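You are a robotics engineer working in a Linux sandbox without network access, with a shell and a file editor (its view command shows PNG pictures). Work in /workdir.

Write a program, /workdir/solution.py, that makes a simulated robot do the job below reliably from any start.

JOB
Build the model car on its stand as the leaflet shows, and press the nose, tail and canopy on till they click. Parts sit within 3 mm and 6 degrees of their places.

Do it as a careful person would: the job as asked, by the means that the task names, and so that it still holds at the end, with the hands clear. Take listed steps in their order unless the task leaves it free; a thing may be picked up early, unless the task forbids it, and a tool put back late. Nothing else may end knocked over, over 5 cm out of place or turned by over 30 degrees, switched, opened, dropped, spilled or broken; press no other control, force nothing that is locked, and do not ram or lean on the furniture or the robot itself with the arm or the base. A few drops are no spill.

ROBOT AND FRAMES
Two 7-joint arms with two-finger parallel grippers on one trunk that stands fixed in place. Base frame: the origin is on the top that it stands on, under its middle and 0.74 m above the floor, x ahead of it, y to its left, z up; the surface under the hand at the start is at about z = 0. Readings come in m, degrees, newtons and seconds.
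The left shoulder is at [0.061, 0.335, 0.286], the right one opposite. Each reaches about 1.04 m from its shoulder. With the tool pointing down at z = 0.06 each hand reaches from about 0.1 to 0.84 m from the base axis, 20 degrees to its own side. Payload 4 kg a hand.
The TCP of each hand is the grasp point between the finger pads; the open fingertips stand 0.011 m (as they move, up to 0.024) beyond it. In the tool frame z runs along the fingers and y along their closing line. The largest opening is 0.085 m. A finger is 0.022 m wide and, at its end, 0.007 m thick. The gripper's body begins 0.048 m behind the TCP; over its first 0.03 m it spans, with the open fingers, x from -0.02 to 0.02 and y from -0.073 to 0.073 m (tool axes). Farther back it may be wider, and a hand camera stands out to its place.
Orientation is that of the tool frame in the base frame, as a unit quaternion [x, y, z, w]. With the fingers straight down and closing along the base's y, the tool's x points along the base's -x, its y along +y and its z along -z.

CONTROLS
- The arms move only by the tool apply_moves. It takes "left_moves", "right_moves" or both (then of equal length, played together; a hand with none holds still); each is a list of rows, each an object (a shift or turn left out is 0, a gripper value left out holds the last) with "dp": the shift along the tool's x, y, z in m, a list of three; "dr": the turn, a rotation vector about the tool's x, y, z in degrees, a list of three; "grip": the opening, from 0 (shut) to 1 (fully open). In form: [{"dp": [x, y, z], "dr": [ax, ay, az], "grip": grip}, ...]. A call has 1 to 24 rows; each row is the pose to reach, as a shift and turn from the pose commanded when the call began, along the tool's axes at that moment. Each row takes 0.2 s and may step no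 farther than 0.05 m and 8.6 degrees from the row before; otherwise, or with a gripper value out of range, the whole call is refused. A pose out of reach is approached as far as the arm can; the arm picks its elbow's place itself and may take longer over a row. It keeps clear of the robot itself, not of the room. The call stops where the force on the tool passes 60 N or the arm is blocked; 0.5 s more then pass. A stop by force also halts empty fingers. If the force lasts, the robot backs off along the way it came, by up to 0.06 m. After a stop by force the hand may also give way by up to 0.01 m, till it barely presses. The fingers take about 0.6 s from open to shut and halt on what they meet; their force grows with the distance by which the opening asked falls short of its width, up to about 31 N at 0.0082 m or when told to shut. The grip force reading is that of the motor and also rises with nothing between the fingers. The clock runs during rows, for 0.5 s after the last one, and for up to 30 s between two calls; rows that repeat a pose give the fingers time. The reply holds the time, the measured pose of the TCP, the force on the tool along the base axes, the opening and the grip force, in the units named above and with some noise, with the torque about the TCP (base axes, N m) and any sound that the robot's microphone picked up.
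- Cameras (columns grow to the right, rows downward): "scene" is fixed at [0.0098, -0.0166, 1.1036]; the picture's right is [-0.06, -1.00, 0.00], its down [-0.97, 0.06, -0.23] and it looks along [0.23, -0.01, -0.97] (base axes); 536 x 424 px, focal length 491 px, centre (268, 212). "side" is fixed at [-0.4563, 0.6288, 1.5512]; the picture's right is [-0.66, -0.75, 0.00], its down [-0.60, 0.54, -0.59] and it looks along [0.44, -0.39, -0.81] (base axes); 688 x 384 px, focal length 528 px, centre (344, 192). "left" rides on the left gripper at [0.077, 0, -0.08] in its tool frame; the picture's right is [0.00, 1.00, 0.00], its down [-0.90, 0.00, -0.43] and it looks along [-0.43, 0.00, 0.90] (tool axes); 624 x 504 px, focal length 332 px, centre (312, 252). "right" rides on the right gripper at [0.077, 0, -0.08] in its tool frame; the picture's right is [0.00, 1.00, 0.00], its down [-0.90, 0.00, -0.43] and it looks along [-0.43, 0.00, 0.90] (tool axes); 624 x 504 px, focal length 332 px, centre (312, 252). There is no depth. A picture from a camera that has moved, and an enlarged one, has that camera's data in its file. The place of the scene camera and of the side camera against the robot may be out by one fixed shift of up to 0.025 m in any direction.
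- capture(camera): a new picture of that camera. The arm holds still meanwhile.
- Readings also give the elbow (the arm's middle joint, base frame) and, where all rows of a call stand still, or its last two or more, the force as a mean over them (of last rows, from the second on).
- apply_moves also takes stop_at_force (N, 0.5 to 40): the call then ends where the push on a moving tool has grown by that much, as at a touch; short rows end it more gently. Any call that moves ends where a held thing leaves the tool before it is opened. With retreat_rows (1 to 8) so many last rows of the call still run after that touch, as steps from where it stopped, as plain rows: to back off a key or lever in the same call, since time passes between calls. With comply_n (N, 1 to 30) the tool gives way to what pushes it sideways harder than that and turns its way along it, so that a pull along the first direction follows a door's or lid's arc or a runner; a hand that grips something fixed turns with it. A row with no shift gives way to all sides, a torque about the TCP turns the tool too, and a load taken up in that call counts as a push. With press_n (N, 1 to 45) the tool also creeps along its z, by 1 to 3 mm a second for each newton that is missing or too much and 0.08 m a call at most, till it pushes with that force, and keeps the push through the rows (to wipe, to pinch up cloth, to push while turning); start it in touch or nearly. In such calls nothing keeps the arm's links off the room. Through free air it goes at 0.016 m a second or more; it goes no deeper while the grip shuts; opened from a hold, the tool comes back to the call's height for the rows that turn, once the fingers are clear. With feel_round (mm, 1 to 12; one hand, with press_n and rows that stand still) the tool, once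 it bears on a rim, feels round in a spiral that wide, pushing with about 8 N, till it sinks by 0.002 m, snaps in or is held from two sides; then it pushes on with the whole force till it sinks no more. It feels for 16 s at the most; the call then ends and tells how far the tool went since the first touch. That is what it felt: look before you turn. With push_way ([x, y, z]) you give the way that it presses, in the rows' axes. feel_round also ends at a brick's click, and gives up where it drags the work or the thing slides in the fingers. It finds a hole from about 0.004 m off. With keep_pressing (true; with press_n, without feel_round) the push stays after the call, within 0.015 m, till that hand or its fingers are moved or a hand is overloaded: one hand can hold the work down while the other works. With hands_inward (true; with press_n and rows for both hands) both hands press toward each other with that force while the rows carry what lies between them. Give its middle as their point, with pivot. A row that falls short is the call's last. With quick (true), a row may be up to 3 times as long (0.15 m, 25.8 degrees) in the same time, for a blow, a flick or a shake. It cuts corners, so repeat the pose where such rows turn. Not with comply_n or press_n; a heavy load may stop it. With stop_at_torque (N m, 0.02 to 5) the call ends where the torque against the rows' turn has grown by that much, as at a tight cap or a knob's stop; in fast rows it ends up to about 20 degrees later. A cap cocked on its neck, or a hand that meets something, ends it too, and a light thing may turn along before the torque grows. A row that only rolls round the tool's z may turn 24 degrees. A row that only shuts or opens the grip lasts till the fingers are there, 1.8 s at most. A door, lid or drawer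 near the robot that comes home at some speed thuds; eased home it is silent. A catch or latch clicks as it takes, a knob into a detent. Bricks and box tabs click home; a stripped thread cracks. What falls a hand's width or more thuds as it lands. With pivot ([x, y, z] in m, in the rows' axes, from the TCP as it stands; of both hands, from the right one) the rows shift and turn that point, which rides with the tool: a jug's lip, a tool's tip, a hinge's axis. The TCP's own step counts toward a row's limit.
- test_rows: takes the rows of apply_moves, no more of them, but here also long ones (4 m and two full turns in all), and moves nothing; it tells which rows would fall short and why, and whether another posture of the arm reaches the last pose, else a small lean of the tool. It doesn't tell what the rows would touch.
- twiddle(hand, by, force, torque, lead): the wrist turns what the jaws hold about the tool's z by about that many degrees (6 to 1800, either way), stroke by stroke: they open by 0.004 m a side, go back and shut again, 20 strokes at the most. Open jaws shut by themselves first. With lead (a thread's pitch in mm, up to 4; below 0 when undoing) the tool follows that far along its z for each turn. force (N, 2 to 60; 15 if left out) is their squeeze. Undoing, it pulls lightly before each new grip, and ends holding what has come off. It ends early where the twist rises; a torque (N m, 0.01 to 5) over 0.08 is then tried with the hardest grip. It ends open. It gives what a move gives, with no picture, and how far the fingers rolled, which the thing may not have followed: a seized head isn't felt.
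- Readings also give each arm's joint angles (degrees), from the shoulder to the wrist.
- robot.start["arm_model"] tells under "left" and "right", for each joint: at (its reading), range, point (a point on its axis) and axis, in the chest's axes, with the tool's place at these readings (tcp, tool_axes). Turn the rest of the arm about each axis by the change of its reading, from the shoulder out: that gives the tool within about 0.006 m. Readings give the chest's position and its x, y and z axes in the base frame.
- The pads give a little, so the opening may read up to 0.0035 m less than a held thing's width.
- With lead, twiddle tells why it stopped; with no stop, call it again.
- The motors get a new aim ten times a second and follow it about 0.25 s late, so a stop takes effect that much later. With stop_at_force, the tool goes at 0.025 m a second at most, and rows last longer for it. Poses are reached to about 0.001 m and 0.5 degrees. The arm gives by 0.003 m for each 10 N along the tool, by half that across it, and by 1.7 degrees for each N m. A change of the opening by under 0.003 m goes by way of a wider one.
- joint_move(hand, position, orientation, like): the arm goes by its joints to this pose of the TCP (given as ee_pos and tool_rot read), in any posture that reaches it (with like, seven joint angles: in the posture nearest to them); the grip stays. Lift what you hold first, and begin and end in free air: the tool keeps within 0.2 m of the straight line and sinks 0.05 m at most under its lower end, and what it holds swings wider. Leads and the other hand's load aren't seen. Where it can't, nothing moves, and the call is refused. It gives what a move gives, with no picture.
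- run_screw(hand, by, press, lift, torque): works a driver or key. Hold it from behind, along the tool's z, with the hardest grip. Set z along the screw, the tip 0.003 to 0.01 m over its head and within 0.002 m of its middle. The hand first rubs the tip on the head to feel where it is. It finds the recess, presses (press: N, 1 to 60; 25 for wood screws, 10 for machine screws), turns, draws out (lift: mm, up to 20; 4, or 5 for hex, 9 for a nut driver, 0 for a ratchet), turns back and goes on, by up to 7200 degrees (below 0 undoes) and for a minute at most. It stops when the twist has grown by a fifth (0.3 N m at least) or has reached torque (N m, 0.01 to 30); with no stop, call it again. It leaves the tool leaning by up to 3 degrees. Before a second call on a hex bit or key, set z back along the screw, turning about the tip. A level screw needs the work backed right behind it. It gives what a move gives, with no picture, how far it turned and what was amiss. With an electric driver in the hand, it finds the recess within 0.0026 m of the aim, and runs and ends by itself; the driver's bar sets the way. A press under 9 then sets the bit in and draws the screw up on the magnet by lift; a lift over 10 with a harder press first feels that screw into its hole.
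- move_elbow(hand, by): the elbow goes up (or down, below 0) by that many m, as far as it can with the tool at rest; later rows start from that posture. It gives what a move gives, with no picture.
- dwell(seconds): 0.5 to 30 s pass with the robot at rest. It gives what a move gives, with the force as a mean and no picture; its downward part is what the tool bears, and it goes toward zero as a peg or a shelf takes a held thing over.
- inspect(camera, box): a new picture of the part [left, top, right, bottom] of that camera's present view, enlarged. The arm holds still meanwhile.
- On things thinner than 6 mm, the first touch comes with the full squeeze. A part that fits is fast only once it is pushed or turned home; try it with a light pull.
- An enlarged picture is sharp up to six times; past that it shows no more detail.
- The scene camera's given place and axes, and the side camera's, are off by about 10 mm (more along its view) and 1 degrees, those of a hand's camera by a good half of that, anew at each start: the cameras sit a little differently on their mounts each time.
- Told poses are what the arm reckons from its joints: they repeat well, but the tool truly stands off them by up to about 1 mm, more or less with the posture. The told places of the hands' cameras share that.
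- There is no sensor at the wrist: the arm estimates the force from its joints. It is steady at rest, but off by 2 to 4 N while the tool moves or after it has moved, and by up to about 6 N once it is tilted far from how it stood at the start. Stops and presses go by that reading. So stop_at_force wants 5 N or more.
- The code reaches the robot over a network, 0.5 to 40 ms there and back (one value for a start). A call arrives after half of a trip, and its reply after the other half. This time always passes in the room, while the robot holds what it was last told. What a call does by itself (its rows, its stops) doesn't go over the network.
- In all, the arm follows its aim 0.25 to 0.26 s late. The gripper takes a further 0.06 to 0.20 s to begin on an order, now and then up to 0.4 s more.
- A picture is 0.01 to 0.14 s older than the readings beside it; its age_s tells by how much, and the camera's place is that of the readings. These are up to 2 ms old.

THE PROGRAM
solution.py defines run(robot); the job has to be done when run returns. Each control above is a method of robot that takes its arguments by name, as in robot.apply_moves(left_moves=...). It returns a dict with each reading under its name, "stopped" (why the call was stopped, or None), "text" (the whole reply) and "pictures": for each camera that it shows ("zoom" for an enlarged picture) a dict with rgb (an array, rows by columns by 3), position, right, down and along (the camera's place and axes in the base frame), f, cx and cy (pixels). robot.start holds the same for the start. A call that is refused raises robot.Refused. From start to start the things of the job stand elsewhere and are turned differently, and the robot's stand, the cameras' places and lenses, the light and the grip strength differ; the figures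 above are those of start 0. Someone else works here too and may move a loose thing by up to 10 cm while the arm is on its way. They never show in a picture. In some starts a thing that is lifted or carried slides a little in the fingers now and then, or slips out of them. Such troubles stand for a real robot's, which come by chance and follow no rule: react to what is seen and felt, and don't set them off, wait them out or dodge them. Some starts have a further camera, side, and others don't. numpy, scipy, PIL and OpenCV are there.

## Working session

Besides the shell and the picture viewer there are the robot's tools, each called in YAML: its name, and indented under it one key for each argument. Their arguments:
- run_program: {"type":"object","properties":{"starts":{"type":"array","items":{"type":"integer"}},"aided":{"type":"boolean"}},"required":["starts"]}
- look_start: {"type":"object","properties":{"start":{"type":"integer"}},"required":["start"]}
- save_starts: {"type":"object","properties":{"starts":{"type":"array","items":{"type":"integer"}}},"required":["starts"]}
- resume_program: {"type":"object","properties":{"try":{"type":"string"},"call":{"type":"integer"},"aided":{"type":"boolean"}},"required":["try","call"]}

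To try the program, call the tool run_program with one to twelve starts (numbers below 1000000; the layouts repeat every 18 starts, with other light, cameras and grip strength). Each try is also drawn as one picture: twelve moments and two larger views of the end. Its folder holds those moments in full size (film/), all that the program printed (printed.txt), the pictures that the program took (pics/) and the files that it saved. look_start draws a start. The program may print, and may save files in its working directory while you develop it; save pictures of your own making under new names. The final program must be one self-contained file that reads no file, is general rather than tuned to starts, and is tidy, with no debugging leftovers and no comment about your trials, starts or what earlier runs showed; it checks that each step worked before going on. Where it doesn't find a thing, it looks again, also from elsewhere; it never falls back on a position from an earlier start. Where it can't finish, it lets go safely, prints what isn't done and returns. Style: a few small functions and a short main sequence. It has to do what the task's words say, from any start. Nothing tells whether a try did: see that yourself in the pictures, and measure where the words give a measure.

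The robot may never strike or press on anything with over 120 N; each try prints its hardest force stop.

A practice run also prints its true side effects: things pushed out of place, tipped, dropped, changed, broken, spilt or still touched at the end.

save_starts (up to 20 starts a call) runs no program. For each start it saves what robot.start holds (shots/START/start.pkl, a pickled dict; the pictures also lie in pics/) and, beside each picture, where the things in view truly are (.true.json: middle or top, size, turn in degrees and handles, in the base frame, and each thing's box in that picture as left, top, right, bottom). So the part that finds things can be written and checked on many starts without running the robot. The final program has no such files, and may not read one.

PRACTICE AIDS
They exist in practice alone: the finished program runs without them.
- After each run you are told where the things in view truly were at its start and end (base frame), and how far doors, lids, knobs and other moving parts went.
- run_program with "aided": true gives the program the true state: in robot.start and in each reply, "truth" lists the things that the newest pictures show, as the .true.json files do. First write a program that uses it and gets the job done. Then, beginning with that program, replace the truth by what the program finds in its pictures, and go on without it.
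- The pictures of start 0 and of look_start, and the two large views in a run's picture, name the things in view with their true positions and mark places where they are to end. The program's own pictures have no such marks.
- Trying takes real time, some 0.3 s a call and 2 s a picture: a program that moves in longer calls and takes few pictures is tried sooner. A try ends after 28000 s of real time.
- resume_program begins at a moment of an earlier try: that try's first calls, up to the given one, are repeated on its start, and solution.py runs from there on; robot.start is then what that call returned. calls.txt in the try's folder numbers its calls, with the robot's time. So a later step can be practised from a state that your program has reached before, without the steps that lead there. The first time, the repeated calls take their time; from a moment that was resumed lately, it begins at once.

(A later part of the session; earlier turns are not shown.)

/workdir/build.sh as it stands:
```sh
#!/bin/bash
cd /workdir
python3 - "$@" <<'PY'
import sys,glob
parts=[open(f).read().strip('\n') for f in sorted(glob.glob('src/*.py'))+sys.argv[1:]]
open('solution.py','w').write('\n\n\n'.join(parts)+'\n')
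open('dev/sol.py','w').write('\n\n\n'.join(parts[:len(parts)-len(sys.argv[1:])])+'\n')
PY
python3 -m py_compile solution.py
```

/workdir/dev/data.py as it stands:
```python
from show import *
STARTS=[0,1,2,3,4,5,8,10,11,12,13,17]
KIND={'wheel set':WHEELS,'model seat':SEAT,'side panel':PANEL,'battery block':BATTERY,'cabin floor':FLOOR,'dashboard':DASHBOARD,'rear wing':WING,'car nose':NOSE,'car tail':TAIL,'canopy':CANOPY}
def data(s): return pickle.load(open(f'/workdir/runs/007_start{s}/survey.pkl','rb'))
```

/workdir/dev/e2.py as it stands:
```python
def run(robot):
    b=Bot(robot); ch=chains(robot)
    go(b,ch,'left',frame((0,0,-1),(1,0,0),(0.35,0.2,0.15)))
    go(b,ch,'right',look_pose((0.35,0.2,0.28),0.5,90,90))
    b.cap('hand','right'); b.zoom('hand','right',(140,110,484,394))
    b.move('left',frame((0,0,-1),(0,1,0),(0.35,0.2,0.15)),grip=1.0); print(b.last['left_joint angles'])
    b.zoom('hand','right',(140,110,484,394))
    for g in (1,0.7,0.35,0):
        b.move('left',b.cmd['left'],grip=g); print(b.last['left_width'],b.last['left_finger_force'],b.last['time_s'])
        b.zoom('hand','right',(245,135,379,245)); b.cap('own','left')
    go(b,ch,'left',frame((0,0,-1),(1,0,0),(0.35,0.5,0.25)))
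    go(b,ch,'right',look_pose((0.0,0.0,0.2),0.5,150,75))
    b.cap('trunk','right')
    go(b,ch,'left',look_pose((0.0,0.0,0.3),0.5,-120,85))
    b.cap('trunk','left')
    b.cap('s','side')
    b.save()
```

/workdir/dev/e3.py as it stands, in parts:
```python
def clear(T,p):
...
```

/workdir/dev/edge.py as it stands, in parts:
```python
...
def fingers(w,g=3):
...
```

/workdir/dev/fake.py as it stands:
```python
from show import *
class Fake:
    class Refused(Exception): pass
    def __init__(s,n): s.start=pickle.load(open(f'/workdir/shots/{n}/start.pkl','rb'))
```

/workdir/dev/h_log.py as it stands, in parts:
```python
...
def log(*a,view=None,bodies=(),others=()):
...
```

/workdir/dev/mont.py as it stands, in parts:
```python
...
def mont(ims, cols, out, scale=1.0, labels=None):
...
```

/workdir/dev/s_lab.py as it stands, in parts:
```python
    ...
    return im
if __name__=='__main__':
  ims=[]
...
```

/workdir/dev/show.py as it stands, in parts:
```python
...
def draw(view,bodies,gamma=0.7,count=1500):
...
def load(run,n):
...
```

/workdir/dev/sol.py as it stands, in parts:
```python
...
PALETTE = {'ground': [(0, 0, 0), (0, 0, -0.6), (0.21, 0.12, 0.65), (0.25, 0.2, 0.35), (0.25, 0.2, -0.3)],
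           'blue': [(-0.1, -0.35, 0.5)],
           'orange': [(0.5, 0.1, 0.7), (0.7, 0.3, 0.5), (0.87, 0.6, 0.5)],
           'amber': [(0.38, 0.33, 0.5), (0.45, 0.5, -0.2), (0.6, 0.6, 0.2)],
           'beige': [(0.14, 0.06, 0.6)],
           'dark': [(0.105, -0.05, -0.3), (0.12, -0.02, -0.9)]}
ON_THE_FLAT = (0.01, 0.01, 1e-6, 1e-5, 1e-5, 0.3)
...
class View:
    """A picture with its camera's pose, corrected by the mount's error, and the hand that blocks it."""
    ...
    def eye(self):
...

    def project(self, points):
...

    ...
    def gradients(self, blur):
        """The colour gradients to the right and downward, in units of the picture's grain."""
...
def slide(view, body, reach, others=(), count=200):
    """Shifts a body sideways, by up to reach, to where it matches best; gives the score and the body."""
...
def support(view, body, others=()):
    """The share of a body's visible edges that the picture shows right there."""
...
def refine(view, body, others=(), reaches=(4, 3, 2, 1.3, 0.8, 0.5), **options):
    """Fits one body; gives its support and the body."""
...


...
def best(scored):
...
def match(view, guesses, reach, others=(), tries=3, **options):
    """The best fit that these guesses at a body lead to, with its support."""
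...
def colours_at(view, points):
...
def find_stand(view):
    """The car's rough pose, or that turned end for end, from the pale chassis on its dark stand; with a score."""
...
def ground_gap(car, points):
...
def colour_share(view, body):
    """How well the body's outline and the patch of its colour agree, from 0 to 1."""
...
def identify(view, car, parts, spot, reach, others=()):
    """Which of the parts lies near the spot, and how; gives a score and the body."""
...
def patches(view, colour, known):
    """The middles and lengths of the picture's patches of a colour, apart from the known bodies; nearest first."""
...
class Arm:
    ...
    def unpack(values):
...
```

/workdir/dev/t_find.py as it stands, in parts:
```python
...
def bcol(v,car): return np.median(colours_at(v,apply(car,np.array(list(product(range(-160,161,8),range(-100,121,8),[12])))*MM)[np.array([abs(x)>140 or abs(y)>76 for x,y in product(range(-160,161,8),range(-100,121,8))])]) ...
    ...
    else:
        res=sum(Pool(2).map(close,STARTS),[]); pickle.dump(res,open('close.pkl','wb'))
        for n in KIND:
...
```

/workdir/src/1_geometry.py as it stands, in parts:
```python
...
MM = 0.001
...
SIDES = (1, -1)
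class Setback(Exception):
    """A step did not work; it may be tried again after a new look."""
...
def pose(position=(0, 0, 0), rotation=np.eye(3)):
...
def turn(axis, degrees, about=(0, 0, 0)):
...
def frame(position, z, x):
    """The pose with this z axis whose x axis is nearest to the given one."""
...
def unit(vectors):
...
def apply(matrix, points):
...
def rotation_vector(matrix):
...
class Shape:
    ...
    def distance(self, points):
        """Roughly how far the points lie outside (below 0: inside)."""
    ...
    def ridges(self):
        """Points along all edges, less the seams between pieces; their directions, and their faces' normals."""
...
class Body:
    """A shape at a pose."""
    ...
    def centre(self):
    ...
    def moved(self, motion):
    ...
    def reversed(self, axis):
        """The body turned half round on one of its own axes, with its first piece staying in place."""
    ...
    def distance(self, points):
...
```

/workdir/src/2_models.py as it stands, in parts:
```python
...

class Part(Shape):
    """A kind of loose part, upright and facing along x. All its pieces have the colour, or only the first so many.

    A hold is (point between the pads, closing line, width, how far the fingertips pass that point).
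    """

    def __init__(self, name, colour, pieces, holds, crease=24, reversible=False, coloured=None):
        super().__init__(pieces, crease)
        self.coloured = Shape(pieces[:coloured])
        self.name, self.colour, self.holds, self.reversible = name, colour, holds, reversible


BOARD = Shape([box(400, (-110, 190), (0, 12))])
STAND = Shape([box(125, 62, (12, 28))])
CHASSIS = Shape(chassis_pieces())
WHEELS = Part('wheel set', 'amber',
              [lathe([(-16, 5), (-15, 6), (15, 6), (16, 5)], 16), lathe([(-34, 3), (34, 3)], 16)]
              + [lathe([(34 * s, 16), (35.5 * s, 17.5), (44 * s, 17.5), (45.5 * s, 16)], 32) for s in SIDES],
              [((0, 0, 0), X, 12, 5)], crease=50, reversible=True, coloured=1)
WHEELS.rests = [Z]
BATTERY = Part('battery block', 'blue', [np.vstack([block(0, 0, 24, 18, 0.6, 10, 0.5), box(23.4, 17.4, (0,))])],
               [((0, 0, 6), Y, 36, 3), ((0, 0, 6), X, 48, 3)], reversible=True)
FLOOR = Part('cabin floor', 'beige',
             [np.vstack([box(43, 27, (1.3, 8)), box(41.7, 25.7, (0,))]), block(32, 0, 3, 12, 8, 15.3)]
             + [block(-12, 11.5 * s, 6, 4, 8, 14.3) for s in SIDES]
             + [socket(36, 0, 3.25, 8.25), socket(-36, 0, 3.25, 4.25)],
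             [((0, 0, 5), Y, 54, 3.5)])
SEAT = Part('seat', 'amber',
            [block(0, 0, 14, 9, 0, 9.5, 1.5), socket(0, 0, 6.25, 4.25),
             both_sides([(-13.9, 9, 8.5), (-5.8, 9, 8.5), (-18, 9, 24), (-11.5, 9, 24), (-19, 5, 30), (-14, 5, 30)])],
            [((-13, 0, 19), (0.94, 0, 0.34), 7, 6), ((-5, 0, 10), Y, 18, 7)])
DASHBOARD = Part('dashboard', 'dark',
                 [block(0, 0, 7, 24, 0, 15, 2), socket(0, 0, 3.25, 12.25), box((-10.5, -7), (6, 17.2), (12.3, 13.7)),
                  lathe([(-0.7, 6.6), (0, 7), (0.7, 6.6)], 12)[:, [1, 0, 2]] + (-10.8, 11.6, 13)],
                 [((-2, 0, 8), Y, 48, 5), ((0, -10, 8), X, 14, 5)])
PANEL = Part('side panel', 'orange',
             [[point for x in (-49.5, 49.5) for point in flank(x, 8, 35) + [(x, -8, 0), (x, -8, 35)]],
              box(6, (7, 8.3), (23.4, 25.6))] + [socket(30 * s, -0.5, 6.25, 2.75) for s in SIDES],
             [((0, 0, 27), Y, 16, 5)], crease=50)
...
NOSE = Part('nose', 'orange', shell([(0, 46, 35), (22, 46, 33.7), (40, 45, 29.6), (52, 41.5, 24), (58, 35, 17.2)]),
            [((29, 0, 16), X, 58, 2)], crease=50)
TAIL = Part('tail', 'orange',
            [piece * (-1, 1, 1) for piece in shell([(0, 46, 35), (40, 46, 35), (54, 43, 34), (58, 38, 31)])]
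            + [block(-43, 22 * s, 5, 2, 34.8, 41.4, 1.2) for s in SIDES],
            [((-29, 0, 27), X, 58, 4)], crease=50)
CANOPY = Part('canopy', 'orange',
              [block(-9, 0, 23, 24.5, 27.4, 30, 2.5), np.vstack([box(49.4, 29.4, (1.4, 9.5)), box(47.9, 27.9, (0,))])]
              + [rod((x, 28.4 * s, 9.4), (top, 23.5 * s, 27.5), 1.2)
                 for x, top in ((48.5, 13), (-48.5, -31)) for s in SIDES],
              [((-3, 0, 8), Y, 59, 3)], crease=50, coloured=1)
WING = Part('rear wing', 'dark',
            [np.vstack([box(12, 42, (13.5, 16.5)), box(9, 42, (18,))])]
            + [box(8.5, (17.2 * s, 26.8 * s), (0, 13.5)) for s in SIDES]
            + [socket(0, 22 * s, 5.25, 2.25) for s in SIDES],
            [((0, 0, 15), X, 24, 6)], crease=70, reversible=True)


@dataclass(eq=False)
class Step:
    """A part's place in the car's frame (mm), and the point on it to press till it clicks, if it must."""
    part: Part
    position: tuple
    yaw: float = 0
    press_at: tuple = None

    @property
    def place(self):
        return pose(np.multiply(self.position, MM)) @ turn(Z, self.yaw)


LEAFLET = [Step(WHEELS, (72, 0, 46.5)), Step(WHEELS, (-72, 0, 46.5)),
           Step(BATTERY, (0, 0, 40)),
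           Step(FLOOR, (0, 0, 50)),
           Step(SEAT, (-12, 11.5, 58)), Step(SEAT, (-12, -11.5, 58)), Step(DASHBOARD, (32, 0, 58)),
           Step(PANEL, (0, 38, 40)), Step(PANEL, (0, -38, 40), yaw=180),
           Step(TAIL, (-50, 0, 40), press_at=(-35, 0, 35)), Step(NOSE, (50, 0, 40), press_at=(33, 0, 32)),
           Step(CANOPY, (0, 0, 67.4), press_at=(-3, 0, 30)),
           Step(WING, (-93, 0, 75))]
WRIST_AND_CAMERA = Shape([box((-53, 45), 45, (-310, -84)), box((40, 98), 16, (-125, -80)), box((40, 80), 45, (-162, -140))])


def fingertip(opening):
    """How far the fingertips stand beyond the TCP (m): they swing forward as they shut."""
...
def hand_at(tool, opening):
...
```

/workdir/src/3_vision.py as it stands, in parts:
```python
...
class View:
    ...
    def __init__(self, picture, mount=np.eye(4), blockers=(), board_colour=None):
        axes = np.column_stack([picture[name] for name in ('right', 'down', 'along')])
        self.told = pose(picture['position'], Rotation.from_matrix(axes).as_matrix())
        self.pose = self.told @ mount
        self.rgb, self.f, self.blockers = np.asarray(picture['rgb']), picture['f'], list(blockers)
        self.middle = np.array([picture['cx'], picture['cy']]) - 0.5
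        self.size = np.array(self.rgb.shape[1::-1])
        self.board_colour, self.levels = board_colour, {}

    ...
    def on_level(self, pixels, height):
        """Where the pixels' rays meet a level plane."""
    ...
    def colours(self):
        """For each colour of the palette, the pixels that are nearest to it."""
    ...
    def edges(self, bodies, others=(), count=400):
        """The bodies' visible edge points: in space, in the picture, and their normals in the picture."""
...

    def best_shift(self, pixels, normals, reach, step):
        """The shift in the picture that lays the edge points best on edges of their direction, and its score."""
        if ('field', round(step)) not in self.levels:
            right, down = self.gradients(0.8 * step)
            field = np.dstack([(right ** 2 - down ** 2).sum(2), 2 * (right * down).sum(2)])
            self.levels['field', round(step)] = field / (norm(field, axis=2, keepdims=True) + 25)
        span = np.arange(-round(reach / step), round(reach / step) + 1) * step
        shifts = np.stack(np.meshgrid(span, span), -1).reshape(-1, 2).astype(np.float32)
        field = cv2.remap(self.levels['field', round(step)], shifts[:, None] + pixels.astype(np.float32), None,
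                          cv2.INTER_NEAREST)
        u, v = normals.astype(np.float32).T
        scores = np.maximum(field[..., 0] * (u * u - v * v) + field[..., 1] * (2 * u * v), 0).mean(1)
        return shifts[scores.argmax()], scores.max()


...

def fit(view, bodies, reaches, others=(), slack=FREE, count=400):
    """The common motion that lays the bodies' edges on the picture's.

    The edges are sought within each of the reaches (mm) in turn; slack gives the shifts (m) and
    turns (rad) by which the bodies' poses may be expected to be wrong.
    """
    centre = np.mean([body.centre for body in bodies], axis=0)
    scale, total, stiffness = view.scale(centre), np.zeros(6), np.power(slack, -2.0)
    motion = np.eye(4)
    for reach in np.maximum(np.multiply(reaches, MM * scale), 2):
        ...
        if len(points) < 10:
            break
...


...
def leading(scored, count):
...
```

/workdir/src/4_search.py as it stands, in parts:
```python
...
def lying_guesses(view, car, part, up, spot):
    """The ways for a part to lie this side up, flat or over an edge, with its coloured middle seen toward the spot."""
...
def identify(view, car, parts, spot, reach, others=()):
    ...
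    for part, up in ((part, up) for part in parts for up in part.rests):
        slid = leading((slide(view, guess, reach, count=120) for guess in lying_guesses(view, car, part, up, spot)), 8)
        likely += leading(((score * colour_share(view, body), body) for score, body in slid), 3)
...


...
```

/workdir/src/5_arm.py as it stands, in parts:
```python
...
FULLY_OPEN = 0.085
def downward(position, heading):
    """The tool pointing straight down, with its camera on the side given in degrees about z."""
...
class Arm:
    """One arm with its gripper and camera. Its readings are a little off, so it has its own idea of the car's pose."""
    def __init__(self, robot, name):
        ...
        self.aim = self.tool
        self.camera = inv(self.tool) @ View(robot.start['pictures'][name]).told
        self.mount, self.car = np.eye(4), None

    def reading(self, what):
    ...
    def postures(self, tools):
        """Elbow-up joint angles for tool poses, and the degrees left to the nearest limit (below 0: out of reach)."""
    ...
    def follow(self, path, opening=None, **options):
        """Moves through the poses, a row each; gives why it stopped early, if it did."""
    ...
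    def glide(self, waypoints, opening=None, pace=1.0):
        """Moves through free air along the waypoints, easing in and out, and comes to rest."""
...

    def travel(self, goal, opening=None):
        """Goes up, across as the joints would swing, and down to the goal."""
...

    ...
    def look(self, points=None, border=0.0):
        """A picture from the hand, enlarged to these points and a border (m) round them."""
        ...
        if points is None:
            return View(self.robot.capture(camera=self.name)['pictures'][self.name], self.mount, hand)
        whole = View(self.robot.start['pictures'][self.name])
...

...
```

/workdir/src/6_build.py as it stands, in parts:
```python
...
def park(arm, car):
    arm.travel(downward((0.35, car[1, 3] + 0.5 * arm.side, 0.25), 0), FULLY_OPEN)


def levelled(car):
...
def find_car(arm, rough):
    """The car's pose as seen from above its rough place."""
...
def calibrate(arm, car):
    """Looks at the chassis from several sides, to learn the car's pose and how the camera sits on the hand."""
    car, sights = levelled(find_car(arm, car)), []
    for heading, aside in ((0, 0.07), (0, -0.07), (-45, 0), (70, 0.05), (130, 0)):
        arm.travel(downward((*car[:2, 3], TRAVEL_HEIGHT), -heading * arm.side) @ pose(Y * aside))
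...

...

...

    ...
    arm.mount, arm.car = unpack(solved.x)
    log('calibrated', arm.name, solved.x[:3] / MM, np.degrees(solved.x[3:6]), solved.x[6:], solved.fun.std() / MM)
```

```bash
cd /workdir/dev; OMP_NUM_THREADS=1 python3 - <<'E'
from t_find import *
ims=[]
for s,kind in((2,'c'),(8,'c'),(0,'z')):
    d=data(s); w=d['views'][3]; car=w['car']
    t,p=[x for x in (d['close'] if kind=='c' else w['zooms']) if 'wing' in x[0]['name']][0]; v=unpack(p); v.board_colour=bcol(unpack(d['views'][2]['wide']),car)
    b=Body(WING,pose((*t['centre'][:2],0.012))@turn(Z,t['yaw'])); s0,b=slide(v,b,0.003)
    s1,f=refine(v,b,slack=ON_THE_FLAT,reaches=(2,1.3,.8,.5)); s2,g=refine(v,b); print(s0,s1,s2,refine(v,b,slack=ON_THE_FLAT)[0],colour_share(v,f),colour_share(v,g),ground_gap(car,g.cloud))
    im=draw(v,[f],0.5); c=np.rint(v.project(f.centre)).astype(int); G=v.gradients(1); G=np.uint8(np.clip(np.sqrt((G[0]**2+G[1]**2).sum(2))*25,0,255))
    ims+=[cv2.resize(i[c[1]-130:c[1]+130,c[0]-150:c[0]+150],None,fx=2,fy=2,interpolation=cv2.INTER_NEAREST) for i in (im,cv2.cvtColor(G,cv2.COLOR_GRAY2BGR))]
mont(ims[::2]+ims[1::2],3,'../v/a.png',0.9)
E
```

```text
0.8603245 0.5421162729232397 0.8381499767147887 0.5445148616809885 0.9170080379088151 0.9281907117957945 -0.0009366169140338845
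0.8761682 0.624808048313336 0.8607606026391371 0.5775862068965517 0.8595855881808268 0.8774206968278732 -0.0012486310904517971
0.79389894 0.7155172413793104 0.8866215943734328 0.7155172413793104 0.9361503841432922 0.9268630613032912 -0.0012406735030472717
```

View /workdir/v/a.png

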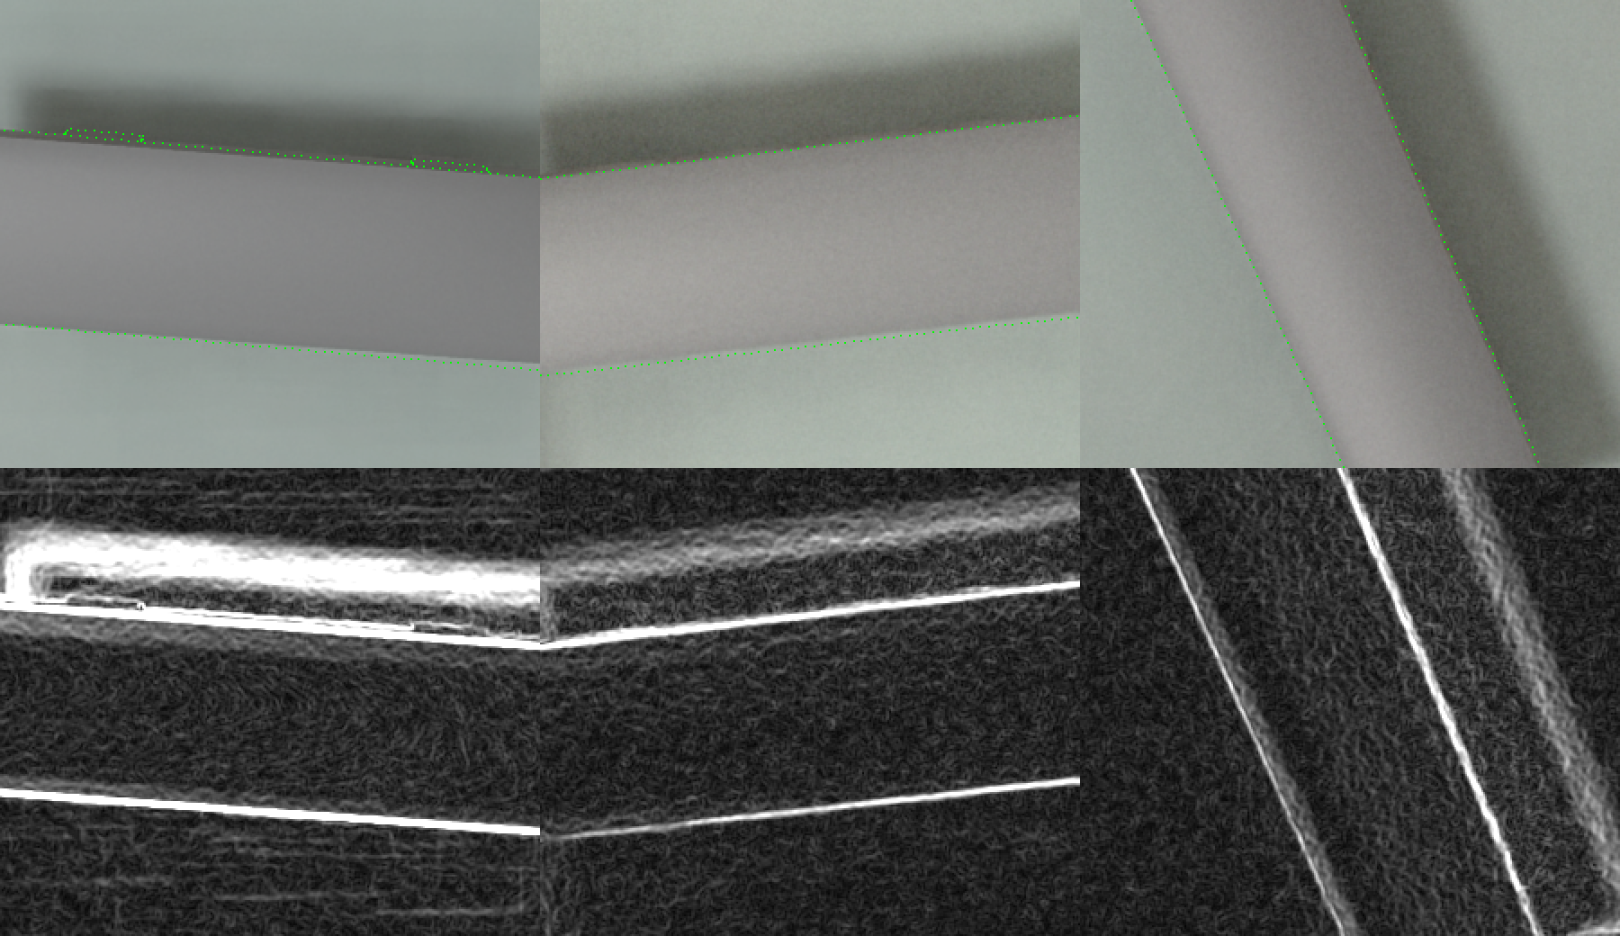

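```bash
cd /workdir && python3 - <<'E'
s=open('src/2_models.py').read()
s=s.replace("crease=70","crease=50")
open('src/2_models.py','w').write(s)
s=open('src/3_vision.py').read()
a=s.index("    def best_shift("); b=s.index("def fit(")
s=s[:a]+'''    def edge_field(self, blur):
        """At each pixel, the edge's direction at twice its angle; of length near 1 where the edge is clear."""
        if round(blur) not in self.fields:
            right, down = self.gradients(blur)
            field = np.dstack([(right ** 2 - down ** 2).sum(2), 2 * (right * down).sum(2)])
            self.fields[round(blur)] = field / (norm(field, axis=2, keepdims=True) + 25)
        return self.fields[round(blur)]


def slide(view, body, reach, others=(), count=200, colour=None):
    """Shifts a body sideways, by up to reach, to where its edges (and colour) match best; gives a score and the body."""
    _, pixels, normals = view.edges([body], others, count)
    if len(pixels) < 10:
        return 0, body
    scale = view.scale(body.centre)
    step = max(1.3 * MM * scale, 1)
    steps = round(reach * scale / step)
    shifts = np.float32(np.mgrid[-steps:steps + 1, -steps:steps + 1].T.reshape(-1, 2) * step)

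    def sample(image, places):
        return cv2.remap(image, *(np.add.outer(shifts[:, k], np.float32(places[:, k])) for k in (0, 1)), cv2.INTER_NEAREST)

    field, (u, v) = sample(view.edge_field(0.8 * step), pixels), np.float32(normals).T
    scores = np.maximum(field[..., 0] * (u * u - v * v) + field[..., 1] * (2 * u * v), 0).mean(1)
    if colour:
        cloud = body.shape.coloured.cloud
        scores *= sample(view.colours[colour].view(np.uint8), view.project(apply(body.pose, cloud[::len(cloud) // 40]))).mean(1)
    moved_to = view.on_level(view.project(body.centre) + shifts[scores.argmax()], body.centre[2])
    return scores.max(), body.moved(pose(moved_to - body.centre))


'''+s[b:]
s=s.replace("self.board_colour, self.levels = board_colour, {}","self.board_colour, self.levels, self.fields = board_colour, {}, {}")
s=s.replace("scores *= sample(","scores *= 0.3 + sample(")
open('src/3_vision.py','w').write(s)
s=open('src/4_search.py').read()
s=s.replace("        slid = leading((slide(view, guess, reach, count=120) for guess in lying_guesses(view, car, part, up, spot)), 8)","""        guesses = lying_guesses(view, car, part, up, spot)
        slid = leading((slide(view, guess, reach, count=120, colour=part.colour) for guess in guesses), 8)""")
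open('src/4_search.py','w').write(s)
E
./build.sh; cd dev; (OMP_NUM_THREADS=1 python3 t_find.py close;  OMP_NUM_THREADS=1 python3 t_find.py wide) > /tmp/find.txt 2>&1 &
```

```text
(no output)
```

```bash
cd /workdir && python3 - <<'E'
s=open('src/2_models.py').read()
s=s.replace('''        self.name, self.colour, self.holds, self.reversible = name, colour, holds, reversible
''','''        self.name, self.colour, self.holds, self.reversible = name, colour, holds, reversible

    @cached_property
    def grasps(self):
        """The holds, come at from all round their closing lines; those from above and listed first cost least."""
        grasps = []
        for (rank, hold), tilt, way, short in product(enumerate(self.holds), range(-180, 180, 15), SIDES, (0, 1.5)):
            point, closing, width, reach = hold
            closing = way * unit(np.array(closing))
            along = apply(turn(closing, tilt), frame((0, 0, 0), closing, 0.001 * X - Z)[:3, 0])
            tcp = np.multiply(point, MM) + along * ((reach - short) * MM - fingertip(width * MM))
            grasps.append(Grasp(frame(tcp, along, np.cross(closing, along)), width * MM, rank + abs(tilt) / 10 + 2 * short))
        return grasps
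''')
s=s.replace('''class Part(Shape):''','''@dataclass(eq=False)
class Grasp:
    """The tool's pose in a part's frame, the width between the fingers, and how awkward it is."""
    tool: np.ndarray
    width: float
    cost: float


class Part(Shape):''')
open('src/2_models.py','w').write(s)

s=open('src/5_arm.py').read()
s=s.replace("self.mount, self.car = np.eye(4), None","self.mount, self.car, self.board_colour, self.held = np.eye(4), None, None, None")
s=s.replace("self.mount, hand)","self.mount, hand, self.board_colour)")
s=s.replace('''    def travel(self, goal''','''    def steady(self, goal):
        """Corrects the aim till the tool's reading is the goal."""
        for _ in range(3):
            miss = inv(self.tool) @ goal
            log('  miss', miss[:3, 3] / MM, rotation_vector(miss), self.reading('force'))
            if norm(miss[:3, 3]) < 0.2 * MM and norm(rotation_vector(miss)) < 0.2:
                break
            self.follow([self.aim @ miss] * 2)

    def creep(self, shift, force):
        """Moves slowly by the shift, or till it meets that force; gives why it stopped early, if it did."""
        shares = np.linspace(0, 1, int(norm(shift) / (2 * MM)) + 2)[1:]
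        return self.follow([pose(shift * share) @ self.aim for share in shares], stop_at_force=force)

    def grip(self, opening):
        return self.follow([self.aim] * 2, opening)

    def travel(self, goal''')
open('src/5_arm.py','w').write(s)

s=open('src/6_build.py').read()
s=s.replace("    log('calibrated'","""    board = np.array([(x * side, y, 12) for x in range(140, 180, 4) for y in range(-90, 120, 4) for side in SIDES])
    arm.board_colour = np.median(colours_at(overview, apply(car, board * MM)), axis=0)
    log('calibrated'""")
s=s.replace("    car, sights = levelled(find_car(arm, car)), []\n","    car, overview, sights = levelled(find_car(arm, car)), arm.look(), []\n")
s=s.replace("    arm.travel(downward((0.35, car[1, 3] + 0.5 * arm.side, 0.25), 0), FULLY_OPEN)","""    place = downward((0.35, car[1, 3] + 0.5 * arm.side, 0.25), 0)
    if not np.allclose(arm.aim, place, atol=0.01):
        arm.travel(place)""")
open('src/6_build.py','w').write(s)
E
mv src/6_build.py src/6_ready.py
cat > src/7_job.py <<'E'
# ---------------------------------------------------------------- the job

SPREAD = 12 * MM
RELEASE = 4 * MM
BACK_OFF = pose(-0.07 * Z)
ROBOT_FEET = np.array([(x + 0.052 * np.cos(a), y + 0.052 * np.sin(a), z)
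                       for x, y in ((0.01, 0), (0.061, 0.335), (0.061, -0.335))
                       for a in np.arange(0, 6.28, 0.15) for z in np.arange(0, 0.34, 0.01)])


def clearance(car, tool, opening, obstacles):
    """How far the hand keeps from the obstacles' points, the ground, and what stands behind and beside the board."""
    bodies = hand_at(tool, opening), Body(WRIST_AND_CAMERA, tool)
    corners = np.vstack([body.corners for body in bodies])
    ahead, aside, up = (corners - car[:3, 3]).T
    room = np.minimum(np.where(up < 0.28, 0.2 + up / 2, 0.43) - ahead, 0.68 - abs(aside))
    near = obstacles[((obstacles > corners.min(0) - 0.01) & (obstacles < corners.max(0) + 0.01)).all(1)]
    return min(ground_gap(car, corners), room.min(), *(body.distance(near).min(initial=0.01) for body in bodies))


class Job:
    """The arms, the loose parts as last seen, and the leaflet's steps that are done."""

    def __init__(self, robot):
        self.robot, self.arms = robot, [Arm(robot, 'left'), Arm(robot, 'right')]
        self.loose, self.done = [], []

    def other(self, arm):
        return self.arms[arm is self.arms[0]]

    def make_room(self, arm):
        park(self.other(arm), arm.car)

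    def built(self, car):
        return [Body(STAND, car), Body(CHASSIS, car)] + [Body(step.part, car @ step.place) for step in self.done]

    def obstacles(self, car, apart_from=None):
        bodies = [body for body in self.built(car)[1:] + self.loose if body is not apart_from]
        rims = [apply(car, shape.ridges[0, ::3]) for shape in (BOARD, STAND)]
        return np.vstack([ROBOT_FEET, *rims, *(body.cloud for body in bodies)])

    def missing(self):
        """The parts that are still needed and have not been seen."""
        parts = [step.part for step in LEAFLET if step not in self.done]
        for body in self.loose:
            parts.remove(body.shape)
        return parts

    def get_ready(self):
        car = find_stand(View(self.robot.start['pictures']['scene']))[1]
        for arm in self.arms[::-1]:
            park(self.other(arm), car)
            calibrate(arm, car)
            car = arm.car
            for aside in (0.13, 0.4):
                self.survey(arm, aside)

    def survey(self, arm, aside, ahead=0.02, width=0.19):
        """Looks down on a stretch of the table, and notes the missing parts that lie there."""
        self.make_room(arm)
        arm.travel(downward(arm.car[:3, 3] + (ahead, aside * arm.side, 0.36), 0) @ turn(Y, 12), FULLY_OPEN)
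        view = arm.look()
        log('survey', view=view)
        for colour in PALETTE:
            tried = []
            while parts := list(dict.fromkeys(part for part in self.missing() if part.colour == colour)):
                spots = [(spot, size) for spot, size in patches(view, colour, self.loose + self.built(arm.car))
                         if abs(spot[1] - view.eye[1]) < width and 0.04 < spot[0] < arm.car[0, 3] + 0.22
                         and all(norm(spot - other) > 0.008 for other in tried)]
                if not spots:
                    break
                spot, size = spots[0]
                tried.append(spot)
                close = arm.look(spot[None], 0.075)
                score, body = identify(close, arm.car, parts, spot, 0.008 + 0.15 * size, self.loose)
                log('found', body.shape.name, score, body.centre, body.pose[2, :3], view=close, bodies=[body])
                if score > 0.45:
                    self.loose.append(body)

    def find(self, part):
        """The loose parts of this kind; looks all round if none is known."""
        for ahead, aside, arm in product((0.05, -0.03), (0.25, 0.05, 0.45), self.arms):
            if any(body.shape is part for body in self.loose):
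                break
            self.survey(arm, aside, ahead, 0.3)
        found = [body for body in self.loose if body.shape is part]
        if not found:
            raise Setback(f'no {part.name} is to be seen')
        return found

    def ways_to_hold(self, arm, body, grasps, spread=SPREAD):
        """Those grasps with which the arm can come to the body where it lies, each with a cost."""
        grasps = [grasp for grasp in grasps if (body.pose @ grasp.tool)[2, 2] < -0.5]
        if not grasps:
            return {}
        tools, obstacles, ways = body.pose @ [grasp.tool for grasp in grasps], self.obstacles(arm.car, body), {}
        spare = np.min([arm.postures(poses)[1] for poses in (tools, tools @ BACK_OFF, pose(0.14 * Z) @ tools)], axis=0)
        for grasp, tool, degrees in zip(grasps, tools, spare):
            if degrees > 2:
                gap = min(clearance(arm.car, tool @ pose(-back * Z), grasp.width + extra, obstacles)
                          for back, extra in ((0, 0), (0, spread), (0.03, spread)))
                if gap > 1.2 * MM:
                    ways[grasp] = 3 * MM / gap + 6 * (1 + tool[2, 2]) + 20 / degrees
        return ways

    def ways_to_mount(self, arm, step):
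        """The grasps with which the arm can bring a part to its place: (cost, grasp, place, height of letting go)."""
        places = [step.place] + [step.place @ turn(Z, 180)] * step.part.reversible
        obstacles, ways = self.obstacles(arm.car), []
        pairs = [(grasp, place) for grasp, place in product(step.part.grasps, places) if grasp.tool[2, 2] < -0.6]
        tools = np.array([arm.car @ place @ grasp.tool for grasp, place in pairs])
        spare = np.minimum(arm.postures(tools)[1], arm.postures(pose(0.1 * Z) @ tools)[1])
        for (grasp, place), tool, degrees in zip(pairs, tools, spare):
            for height in np.arange(0, step.guided + 0.1, 0.5) * MM if degrees > 4 else ():
                if min(clearance(arm.car, pose(height * Z) @ tool, grasp.width + extra, obstacles)
                       for extra in (0, RELEASE)) > 0.6 * MM:
                    ways.append((grasp.cost + 0.5 * height / MM + 40 / degrees, grasp, place, height))
                    break
        return ways

    def pick(self, arm, body, grasp):
        """Looks at the part once more from just above it, and lifts it."""
        self.make_room(arm)
        arm.travel(body.pose @ grasp.tool @ BACK_OFF, FULLY_OPEN)
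        self.loose.remove(body)
        view = arm.look(body.corners, 0.015)
        score, seen = identify(view, arm.car, [body.shape], apply(body.pose, body.shape.coloured.centre), 0.008, self.loose)
        if body.shape.reversible and seen.pose[:3, 1] @ body.pose[:3, 1] < 0:
            seen = seen.reversed(Z)
        log('before pick', score, (seen.centre - body.centre) / MM, rotation_vector(inv(body.pose) @ seen.pose), view=view, bodies=[seen])
        if score < 0.4:
            raise Setback(f'the {body.shape.name} is no longer there')
        if norm(seen.corners - body.corners, axis=1).max() > 0.008:
            self.loose.append(seen)
            raise Setback(f'the {body.shape.name} lies otherwise')
        tool = seen.pose @ grasp.tool
        arm.glide([tool @ pose(-0.012 * Z)], grasp.width + SPREAD, pace=0.3)
        arm.steady(tool @ pose(-0.012 * Z))
        stopped = arm.creep(0.012 * tool[:3, 2], 12)
        log('  at grasp', stopped, (inv(arm.tool) @ tool)[:3, 3] / MM)
        arm.grip(0)
        arm.held = Body(body.shape, inv(arm.tool) @ seen.pose)
        log('  gripped', arm.opening, arm.reading('finger_force'), arm.reading('force'))
        arm.glide([pose(0.05 * Z) @ arm.aim], pace=0.4)
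        if abs(arm.opening - grasp.width) > 4 * MM:
            raise Setback(f'the {body.shape.name} was not caught')

    def see_held(self, arm):
        """Finds how the part sits in the fingers."""
        body = arm.held.moved(arm.tool)
        view = arm.look(body.corners, 0.008)
        guesses = [body.moved(turn(arm.tool[:3, 1], angle, arm.tool[:3, 3])) for angle in (0, -6, 6)]
        score, seen = match(view, guesses, 0.005, reaches=(2, 1.3, 0.8, 0.5, 0.4))
        log('held', score, (seen.centre - body.centre) @ arm.tool[:3, :3] / MM, rotation_vector(seen.pose @ inv(body.pose)) @ arm.tool[:3, :3], view=view, bodies=[seen])
        if score < 0.4:
            raise Setback(f'the {body.shape.name} is not in the fingers as it should be')
        arm.held = seen.moved(inv(arm.tool))

    def see_car(self, arm, others=()):
        """The car's pose as the arm sees it from where it is now."""
        bodies = self.built(arm.car)
        view = arm.look(bodies[0].corners)
        motion = fit(view, bodies, (2, 1.3, 0.8, 0.5), others, slack=(0.002, 0.002, 0.002, 1e-4, 1e-4, 0.01), count=600)
        log('car', support(view, bodies[1].moved(motion), [*others, *bodies[2:]]), (apply(motion, bodies[1].centre) - bodies[1].centre) / MM, rotation_vector(motion), view=view, bodies=[b.moved(motion) for b in bodies] + list(others))
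        return motion @ arm.car

    def mount(self, arm, step, grasp, place, height):
        """Brings the held part over its place, lines it up by sight, lowers it and lets go."""
        arm.travel(pose(0.04 * Z) @ arm.car @ place @ inv(arm.held.pose))
        self.see_held(arm)
        above = (step.guided + 5) * MM
        arm.glide([pose(above * Z) @ arm.car @ place @ inv(arm.held.pose)], pace=0.2)
        self.see_held(arm)
        goal = self.see_car(arm, [arm.held.moved(arm.tool)]) @ place @ inv(arm.held.pose)
        arm.steady(pose(above * Z) @ goal)
        stopped = arm.creep((height + 0.3 * MM - above) * Z, 8)
        log('  lowered', stopped, height, (arm.tool - goal)[:3, 3] / MM, arm.reading('force'), arm.reply['text'][-80:])
        arm.grip(grasp.width + RELEASE)
        log('  let go', arm.opening, arm.reply['text'][-80:])
        arm.held = None
        arm.glide([arm.aim @ BACK_OFF], pace=0.3)

    def see_mounted(self, arm, step):
        """The part near its place on the car: its support, and its pose in the frame of that place."""
        arm.grip(FULLY_OPEN)
        car = self.see_car(arm, [Body(step.part, arm.car @ step.place)])
        body = Body(step.part, car @ step.place)
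        view = arm.look(body.corners, 0.015)
        score, seen = best(refine(view, body.moved(pose(z * MM * Z)), self.built(car), (2, 1.3, 0.8, 0.5))
                           for z in range(0, step.guided + 3, 2))
        off = inv(body.pose) @ seen.pose
        log('mounted', step.part.name, score, off[:3, 3] / MM, rotation_vector(off), view=view, bodies=[seen] + self.built(car))
        return score, off

    def press(self, arm, step):
        spot = apply(arm.car @ step.place, np.multiply(step.press_at, MM)) + fingertip(0) * Z
        arm.travel(downward(spot + 0.02 * Z, 0), 0)
        for force in (8, 15, 25, 40):
            stopped = arm.follow([arm.aim] * 10, press_n=force)
            arm.aim = arm.tool
            log('  press', force, stopped, (arm.tool[:3, 3] - spot) / MM, arm.reply['text'])
            if 'click' in arm.reply['text']:
                break
        arm.glide([downward(spot + 0.07 * Z, 0)], pace=0.3)

    def attempt(self, step):
        plans = []
        for body, arm in product(self.find(step.part), self.arms):
            mounts = self.ways_to_mount(arm, step)
            holds = self.ways_to_hold(arm, body, {way[1] for way in mounts})
            plans += [(-cost - holds[way[0]], (arm, body, way)) for cost, *way in mounts if way[0] in holds]
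        if not plans:
            raise Setback(f'the {step.part.name} cannot be reached')
        cost, (arm, body, (grasp, place, height)) = best(plans)
        log('PLAN', step.part.name, arm.name, cost, grasp.cost, grasp.width, height, len(plans), arm.reply['time_s'])
        self.pick(arm, body, grasp)
        self.mount(arm, step, grasp, place, height)
        self.see_mounted(arm, step)
        if step.press_at:
            self.press(arm, step)
            self.see_mounted(arm, step)
        self.done.append(step)
E
python3 - <<'E'
s=open('/workdir/src/2_models.py').read()
a=s.index("@dataclass(eq=False)\nclass Step"); b=s.index("WRIST_AND_CAMERA =")
s=s[:a]+'''@dataclass(eq=False)
class Step:
    """A part's place in the car's frame, the height over it from which its pegs guide it, and where to press it."""
    part: Part
    position: tuple
    guided: int
    yaw: float = 0
    press_at: tuple = None

    @property
    def place(self):
        return pose(np.multiply(self.position, MM)) @ turn(Z, self.yaw)


LEAFLET = [Step(WHEELS, (72, 0, 46.5), 8), Step(WHEELS, (-72, 0, 46.5), 8),
           Step(BATTERY, (0, 0, 40), 3),
           Step(FLOOR, (0, 0, 50), 4),
           Step(SEAT, (-12, 11.5, 58), 4), Step(SEAT, (-12, -11.5, 58), 4), Step(DASHBOARD, (32, 0, 58), 5),
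           Step(PANEL, (0, 38, 40), 7), Step(PANEL, (0, -38, 40), 7, yaw=180),
           Step(NOSE, (50, 0, 40), 15, press_at=(33, 0, 31)), Step(TAIL, (-50, 0, 40), 10, press_at=(-35, 0, 35)),
           Step(CANOPY, (0, 0, 67.4), 5, press_at=(-3, 0, 30)),
           Step(WING, (-93, 0, 75), 4)]
'''+s[b:]
open('/workdir/src/2_models.py','w').write(s)
E
cat > dev/h_try.py <<'E'
def run(robot):
    job=Job(robot); job.get_ready()
    for step in LEAFLET: job.attempt(step)
    for arm in job.arms: park(arm,arm.car)
    robot.capture(camera='scene')
E
sleep 120; cat /tmp/find.txt
```

```text
wheel set t0.4 score [0.65 0.76 0.82] 5:0.74[ 2.  0. -2.]
model seat t0.8 score [0.88 0.9  0.95] 
side panel t1.1 score [0.58 0.77 0.87] 
battery block t0.6 score [0.67 0.79 0.81] 
cabin floor t0.7 score [0.66 0.78 0.9 ] 
dashboard t1.0 score [0.62 0.72 0.79] 
rear wing t0.6 score [0.73 0.8  0.89] 
car nose t1.6 score [0.67 0.71 0.77] 1:0.67[ 0. -2. -0.]
car tail t1.5 score [0.6  0.64 0.74] 
canopy t1.7 score [0.6  0.67 0.85] 
0 ok  blue [0.46 0.07] battery block 0.59 | battery block [1. 0. 0.]
0 BAD dark [ 0.46 -0.17] rear wing 0.29 | side panel [22.  0. 90.]
0 BAD dark [ 0.22 -0.38] rear wing 0.30 | canopy [38.  0.  0.]
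0 found 13 zooms 15 34s
1 ok  orange [ 0.21 -0.43] canopy 0.58 | canopy [ 1. -0.  0.]
1 found 13 zooms 13 28s
2 BAD dark [0.45 0.15] rear wing 0.44 | side panel [ 23.   0. -89.]
2 BAD dark [0.48 0.14] rear wing 0.35 | side panel [ 13.   0. -76.]
2 found 13 zooms 15 34s
3 BAD dark [0.35 0.31] dashboard 0.38 | None [99  0  0]
3 BAD dark [ 0.05 -0.03] rear wing 0.38 | None [99  0  0]
3 BAD dark [ 0.46 -0.33] rear wing 0.78 | rear wing [ 1.  7. -0.]
3 found 13 zooms 15 25s
4 BAD beige [0.15 0.05] cabin floor 0.18 | None [99  0  0]
4 BAD dark [ 0.45 -0.25] rear wing 0.82 | rear wing [1. 8. 0.]
4 found 13 zooms 14 18s
5 BAD dark [ 0.44 -0.17] rear wing 0.29 | side panel [ 20.   0. -89.]
5 found 13 zooms 14 22s
8 found 13 zooms 13 21s
10 found 13 zooms 13 26s
11 BAD dark [ 0.47 -0.33] rear wing 0.83 | rear wing [1. 9. 0.]
11 found 13 zooms 13 28s
12 BAD beige [0.09 0.29] cabin floor 0.23 | None [99  0  0]
12 ok  dark [0.19 0.39] dashboard 0.58 | dashboard [1. 0. 0.]
12 found 13 zooms 14 30s
13 found 13 zooms 13 27s
17 ok  orange [ 0.17 -0.38] nose 0.50 | car nose [ 2.  1. -0.]
17 ok  orange [ 0.19 -0.48] canopy 0.52 | canopy [1. 0. 0.]
17 found 13 zooms 13 35s
```

```bash
cd /workdir && ls src && ./build.sh dev/h_log.py dev/h_try.py && cd dev && cat > t_plan.py <<'E'
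from fake import *
from data import *
import time
def make(s):
    job=Job(Fake(s)); d=data(s)
    for a in job.arms: a.car=d['views'][0]['car']
    for r in pickle.load(open('close.pkl','rb')):
        if r[0]==s and KIND[r[1]['name']] in job.missing(): job.loose.append(Body(KIND[r[1]['name']],r[3]))
    return job
if __name__=='__main__':
  for s in map(int,sys.argv[1:]):
    job=make(s); t=time.time(); out=[]
    for step in LEAFLET:
        plans=[]; M={arm:job.ways_to_mount(arm,step) for arm in job.arms}
        for body, arm in product(job.find(step.part), job.arms):
            mounts=M[arm]; holds = job.ways_to_hold(arm, body, {way[1] for way in mounts})
            plans += [(-cost - holds[way[0]], (arm, body, way)) for cost, *way in mounts if way[0] in holds]
        if plans:
            cost,(arm,body,(g,p,h))=best(plans); out.append(f'{step.part.name[:5]}:{arm.name[0]} {-cost:.0f} g{g.cost:.1f} h{h/MM:.1f}')
        else: out.append(f'{step.part.name}:NONE({[len(m) for m in M.values()]})'); body=job.find(step.part)[0]
        job.loose.remove(body); job.done.append(step)
    print(s,'%.0fs'%(time.time()-t),' | '.join(out))
E
OMP_NUM_THREADS=1 python3 t_plan.py 1 3 4 8
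```

```text
1_geometry.py
2_models.py
3_vision.py
4_search.py
5_arm.py
6_ready.py
7_job.py
1 61s wheel:l 5 g0.0 h6.0 | wheel:l 8 g1.5 h7.5 | batte:l 4 g0.0 h2.0 | cabin:l 3 g0.0 h0.0 | seat:l 3 g0.0 h0.0 | seat:l 3 g0.0 h0.0 | dashb:r 3 g0.0 h0.0 | side :l 4 g0.0 h5.0 | side :l 5 g0.0 h5.5 | nose:l 9 g0.0 h14.0 | tail:l 13 g3.0 h9.5 | canopy:NONE([8, 8]) | rear :r 2 g0.0 h0.0
3 60s wheel:l 6 g0.0 h6.0 | wheel set:NONE([28, 28]) | batte:r 4 g0.0 h2.0 | cabin floor:NONE([24, 24]) | seat:r 2 g0.0 h0.0 | seat:NONE([6, 20]) | dashb:r 3 g0.0 h0.0 | side :l 4 g0.0 h5.0 | side :l 5 g0.0 h5.5 | nose:r 10 g0.0 h14.0 | tail:r 5 g0.0 h5.0 | canop:l 4 g0.0 h3.5 | rear :r 2 g0.0 h0.0
4 42s wheel:l 5 g0.0 h6.0 | wheel:l 5 g0.0 h6.0 | batte:l 3 g0.0 h2.0 | cabin:r 6 g1.5 h0.0 | seat:l 2 g0.0 h0.0 | seat:l 2 g0.0 h0.0 | dashb:l 4 g0.0 h0.0 | side :l 4 g0.0 h5.0 | side panel:NONE([10, 6]) | nose:r 15 g4.5 h15.0 | tail:r 6 g0.0 h5.0 | canop:l 12 g4.5 h4.5 | rear :l 3 g0.0 h0.0
8 52s wheel:l 5 g0.0 h6.0 | wheel:r 5 g0.0 h6.0 | batte:l 4 g0.0 h2.0 | cabin:r 4 g0.0 h0.0 | seat:r 2 g0.0 h0.0 | seat:NONE([8, 12]) | dashboard:NONE([20, 20]) | side :r 5 g0.0 h5.0 | side panel:NONE([16, 10]) | nose:NONE([6, 6]) | tail:l 5 g0.0 h5.0 | canop:r 6 g0.0 h3.5 | rear :r 3 g0.0 h0.0
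```

```bash
cd /workdir && cat > dev/h_try.py <<'E'
def run(robot):
    job=Job(robot); job.get_ready()
    for step in LEAFLET:
        try: job.attempt(step)
        except Setback as e:
            log('SETBACK',e)
            if any(a.held for a in job.arms): return
    for arm in job.arms: park(arm,arm.car)
    robot.capture(camera='scene')
E
./build.sh dev/h_log.py dev/h_try.py
```

```text
(no output)
```

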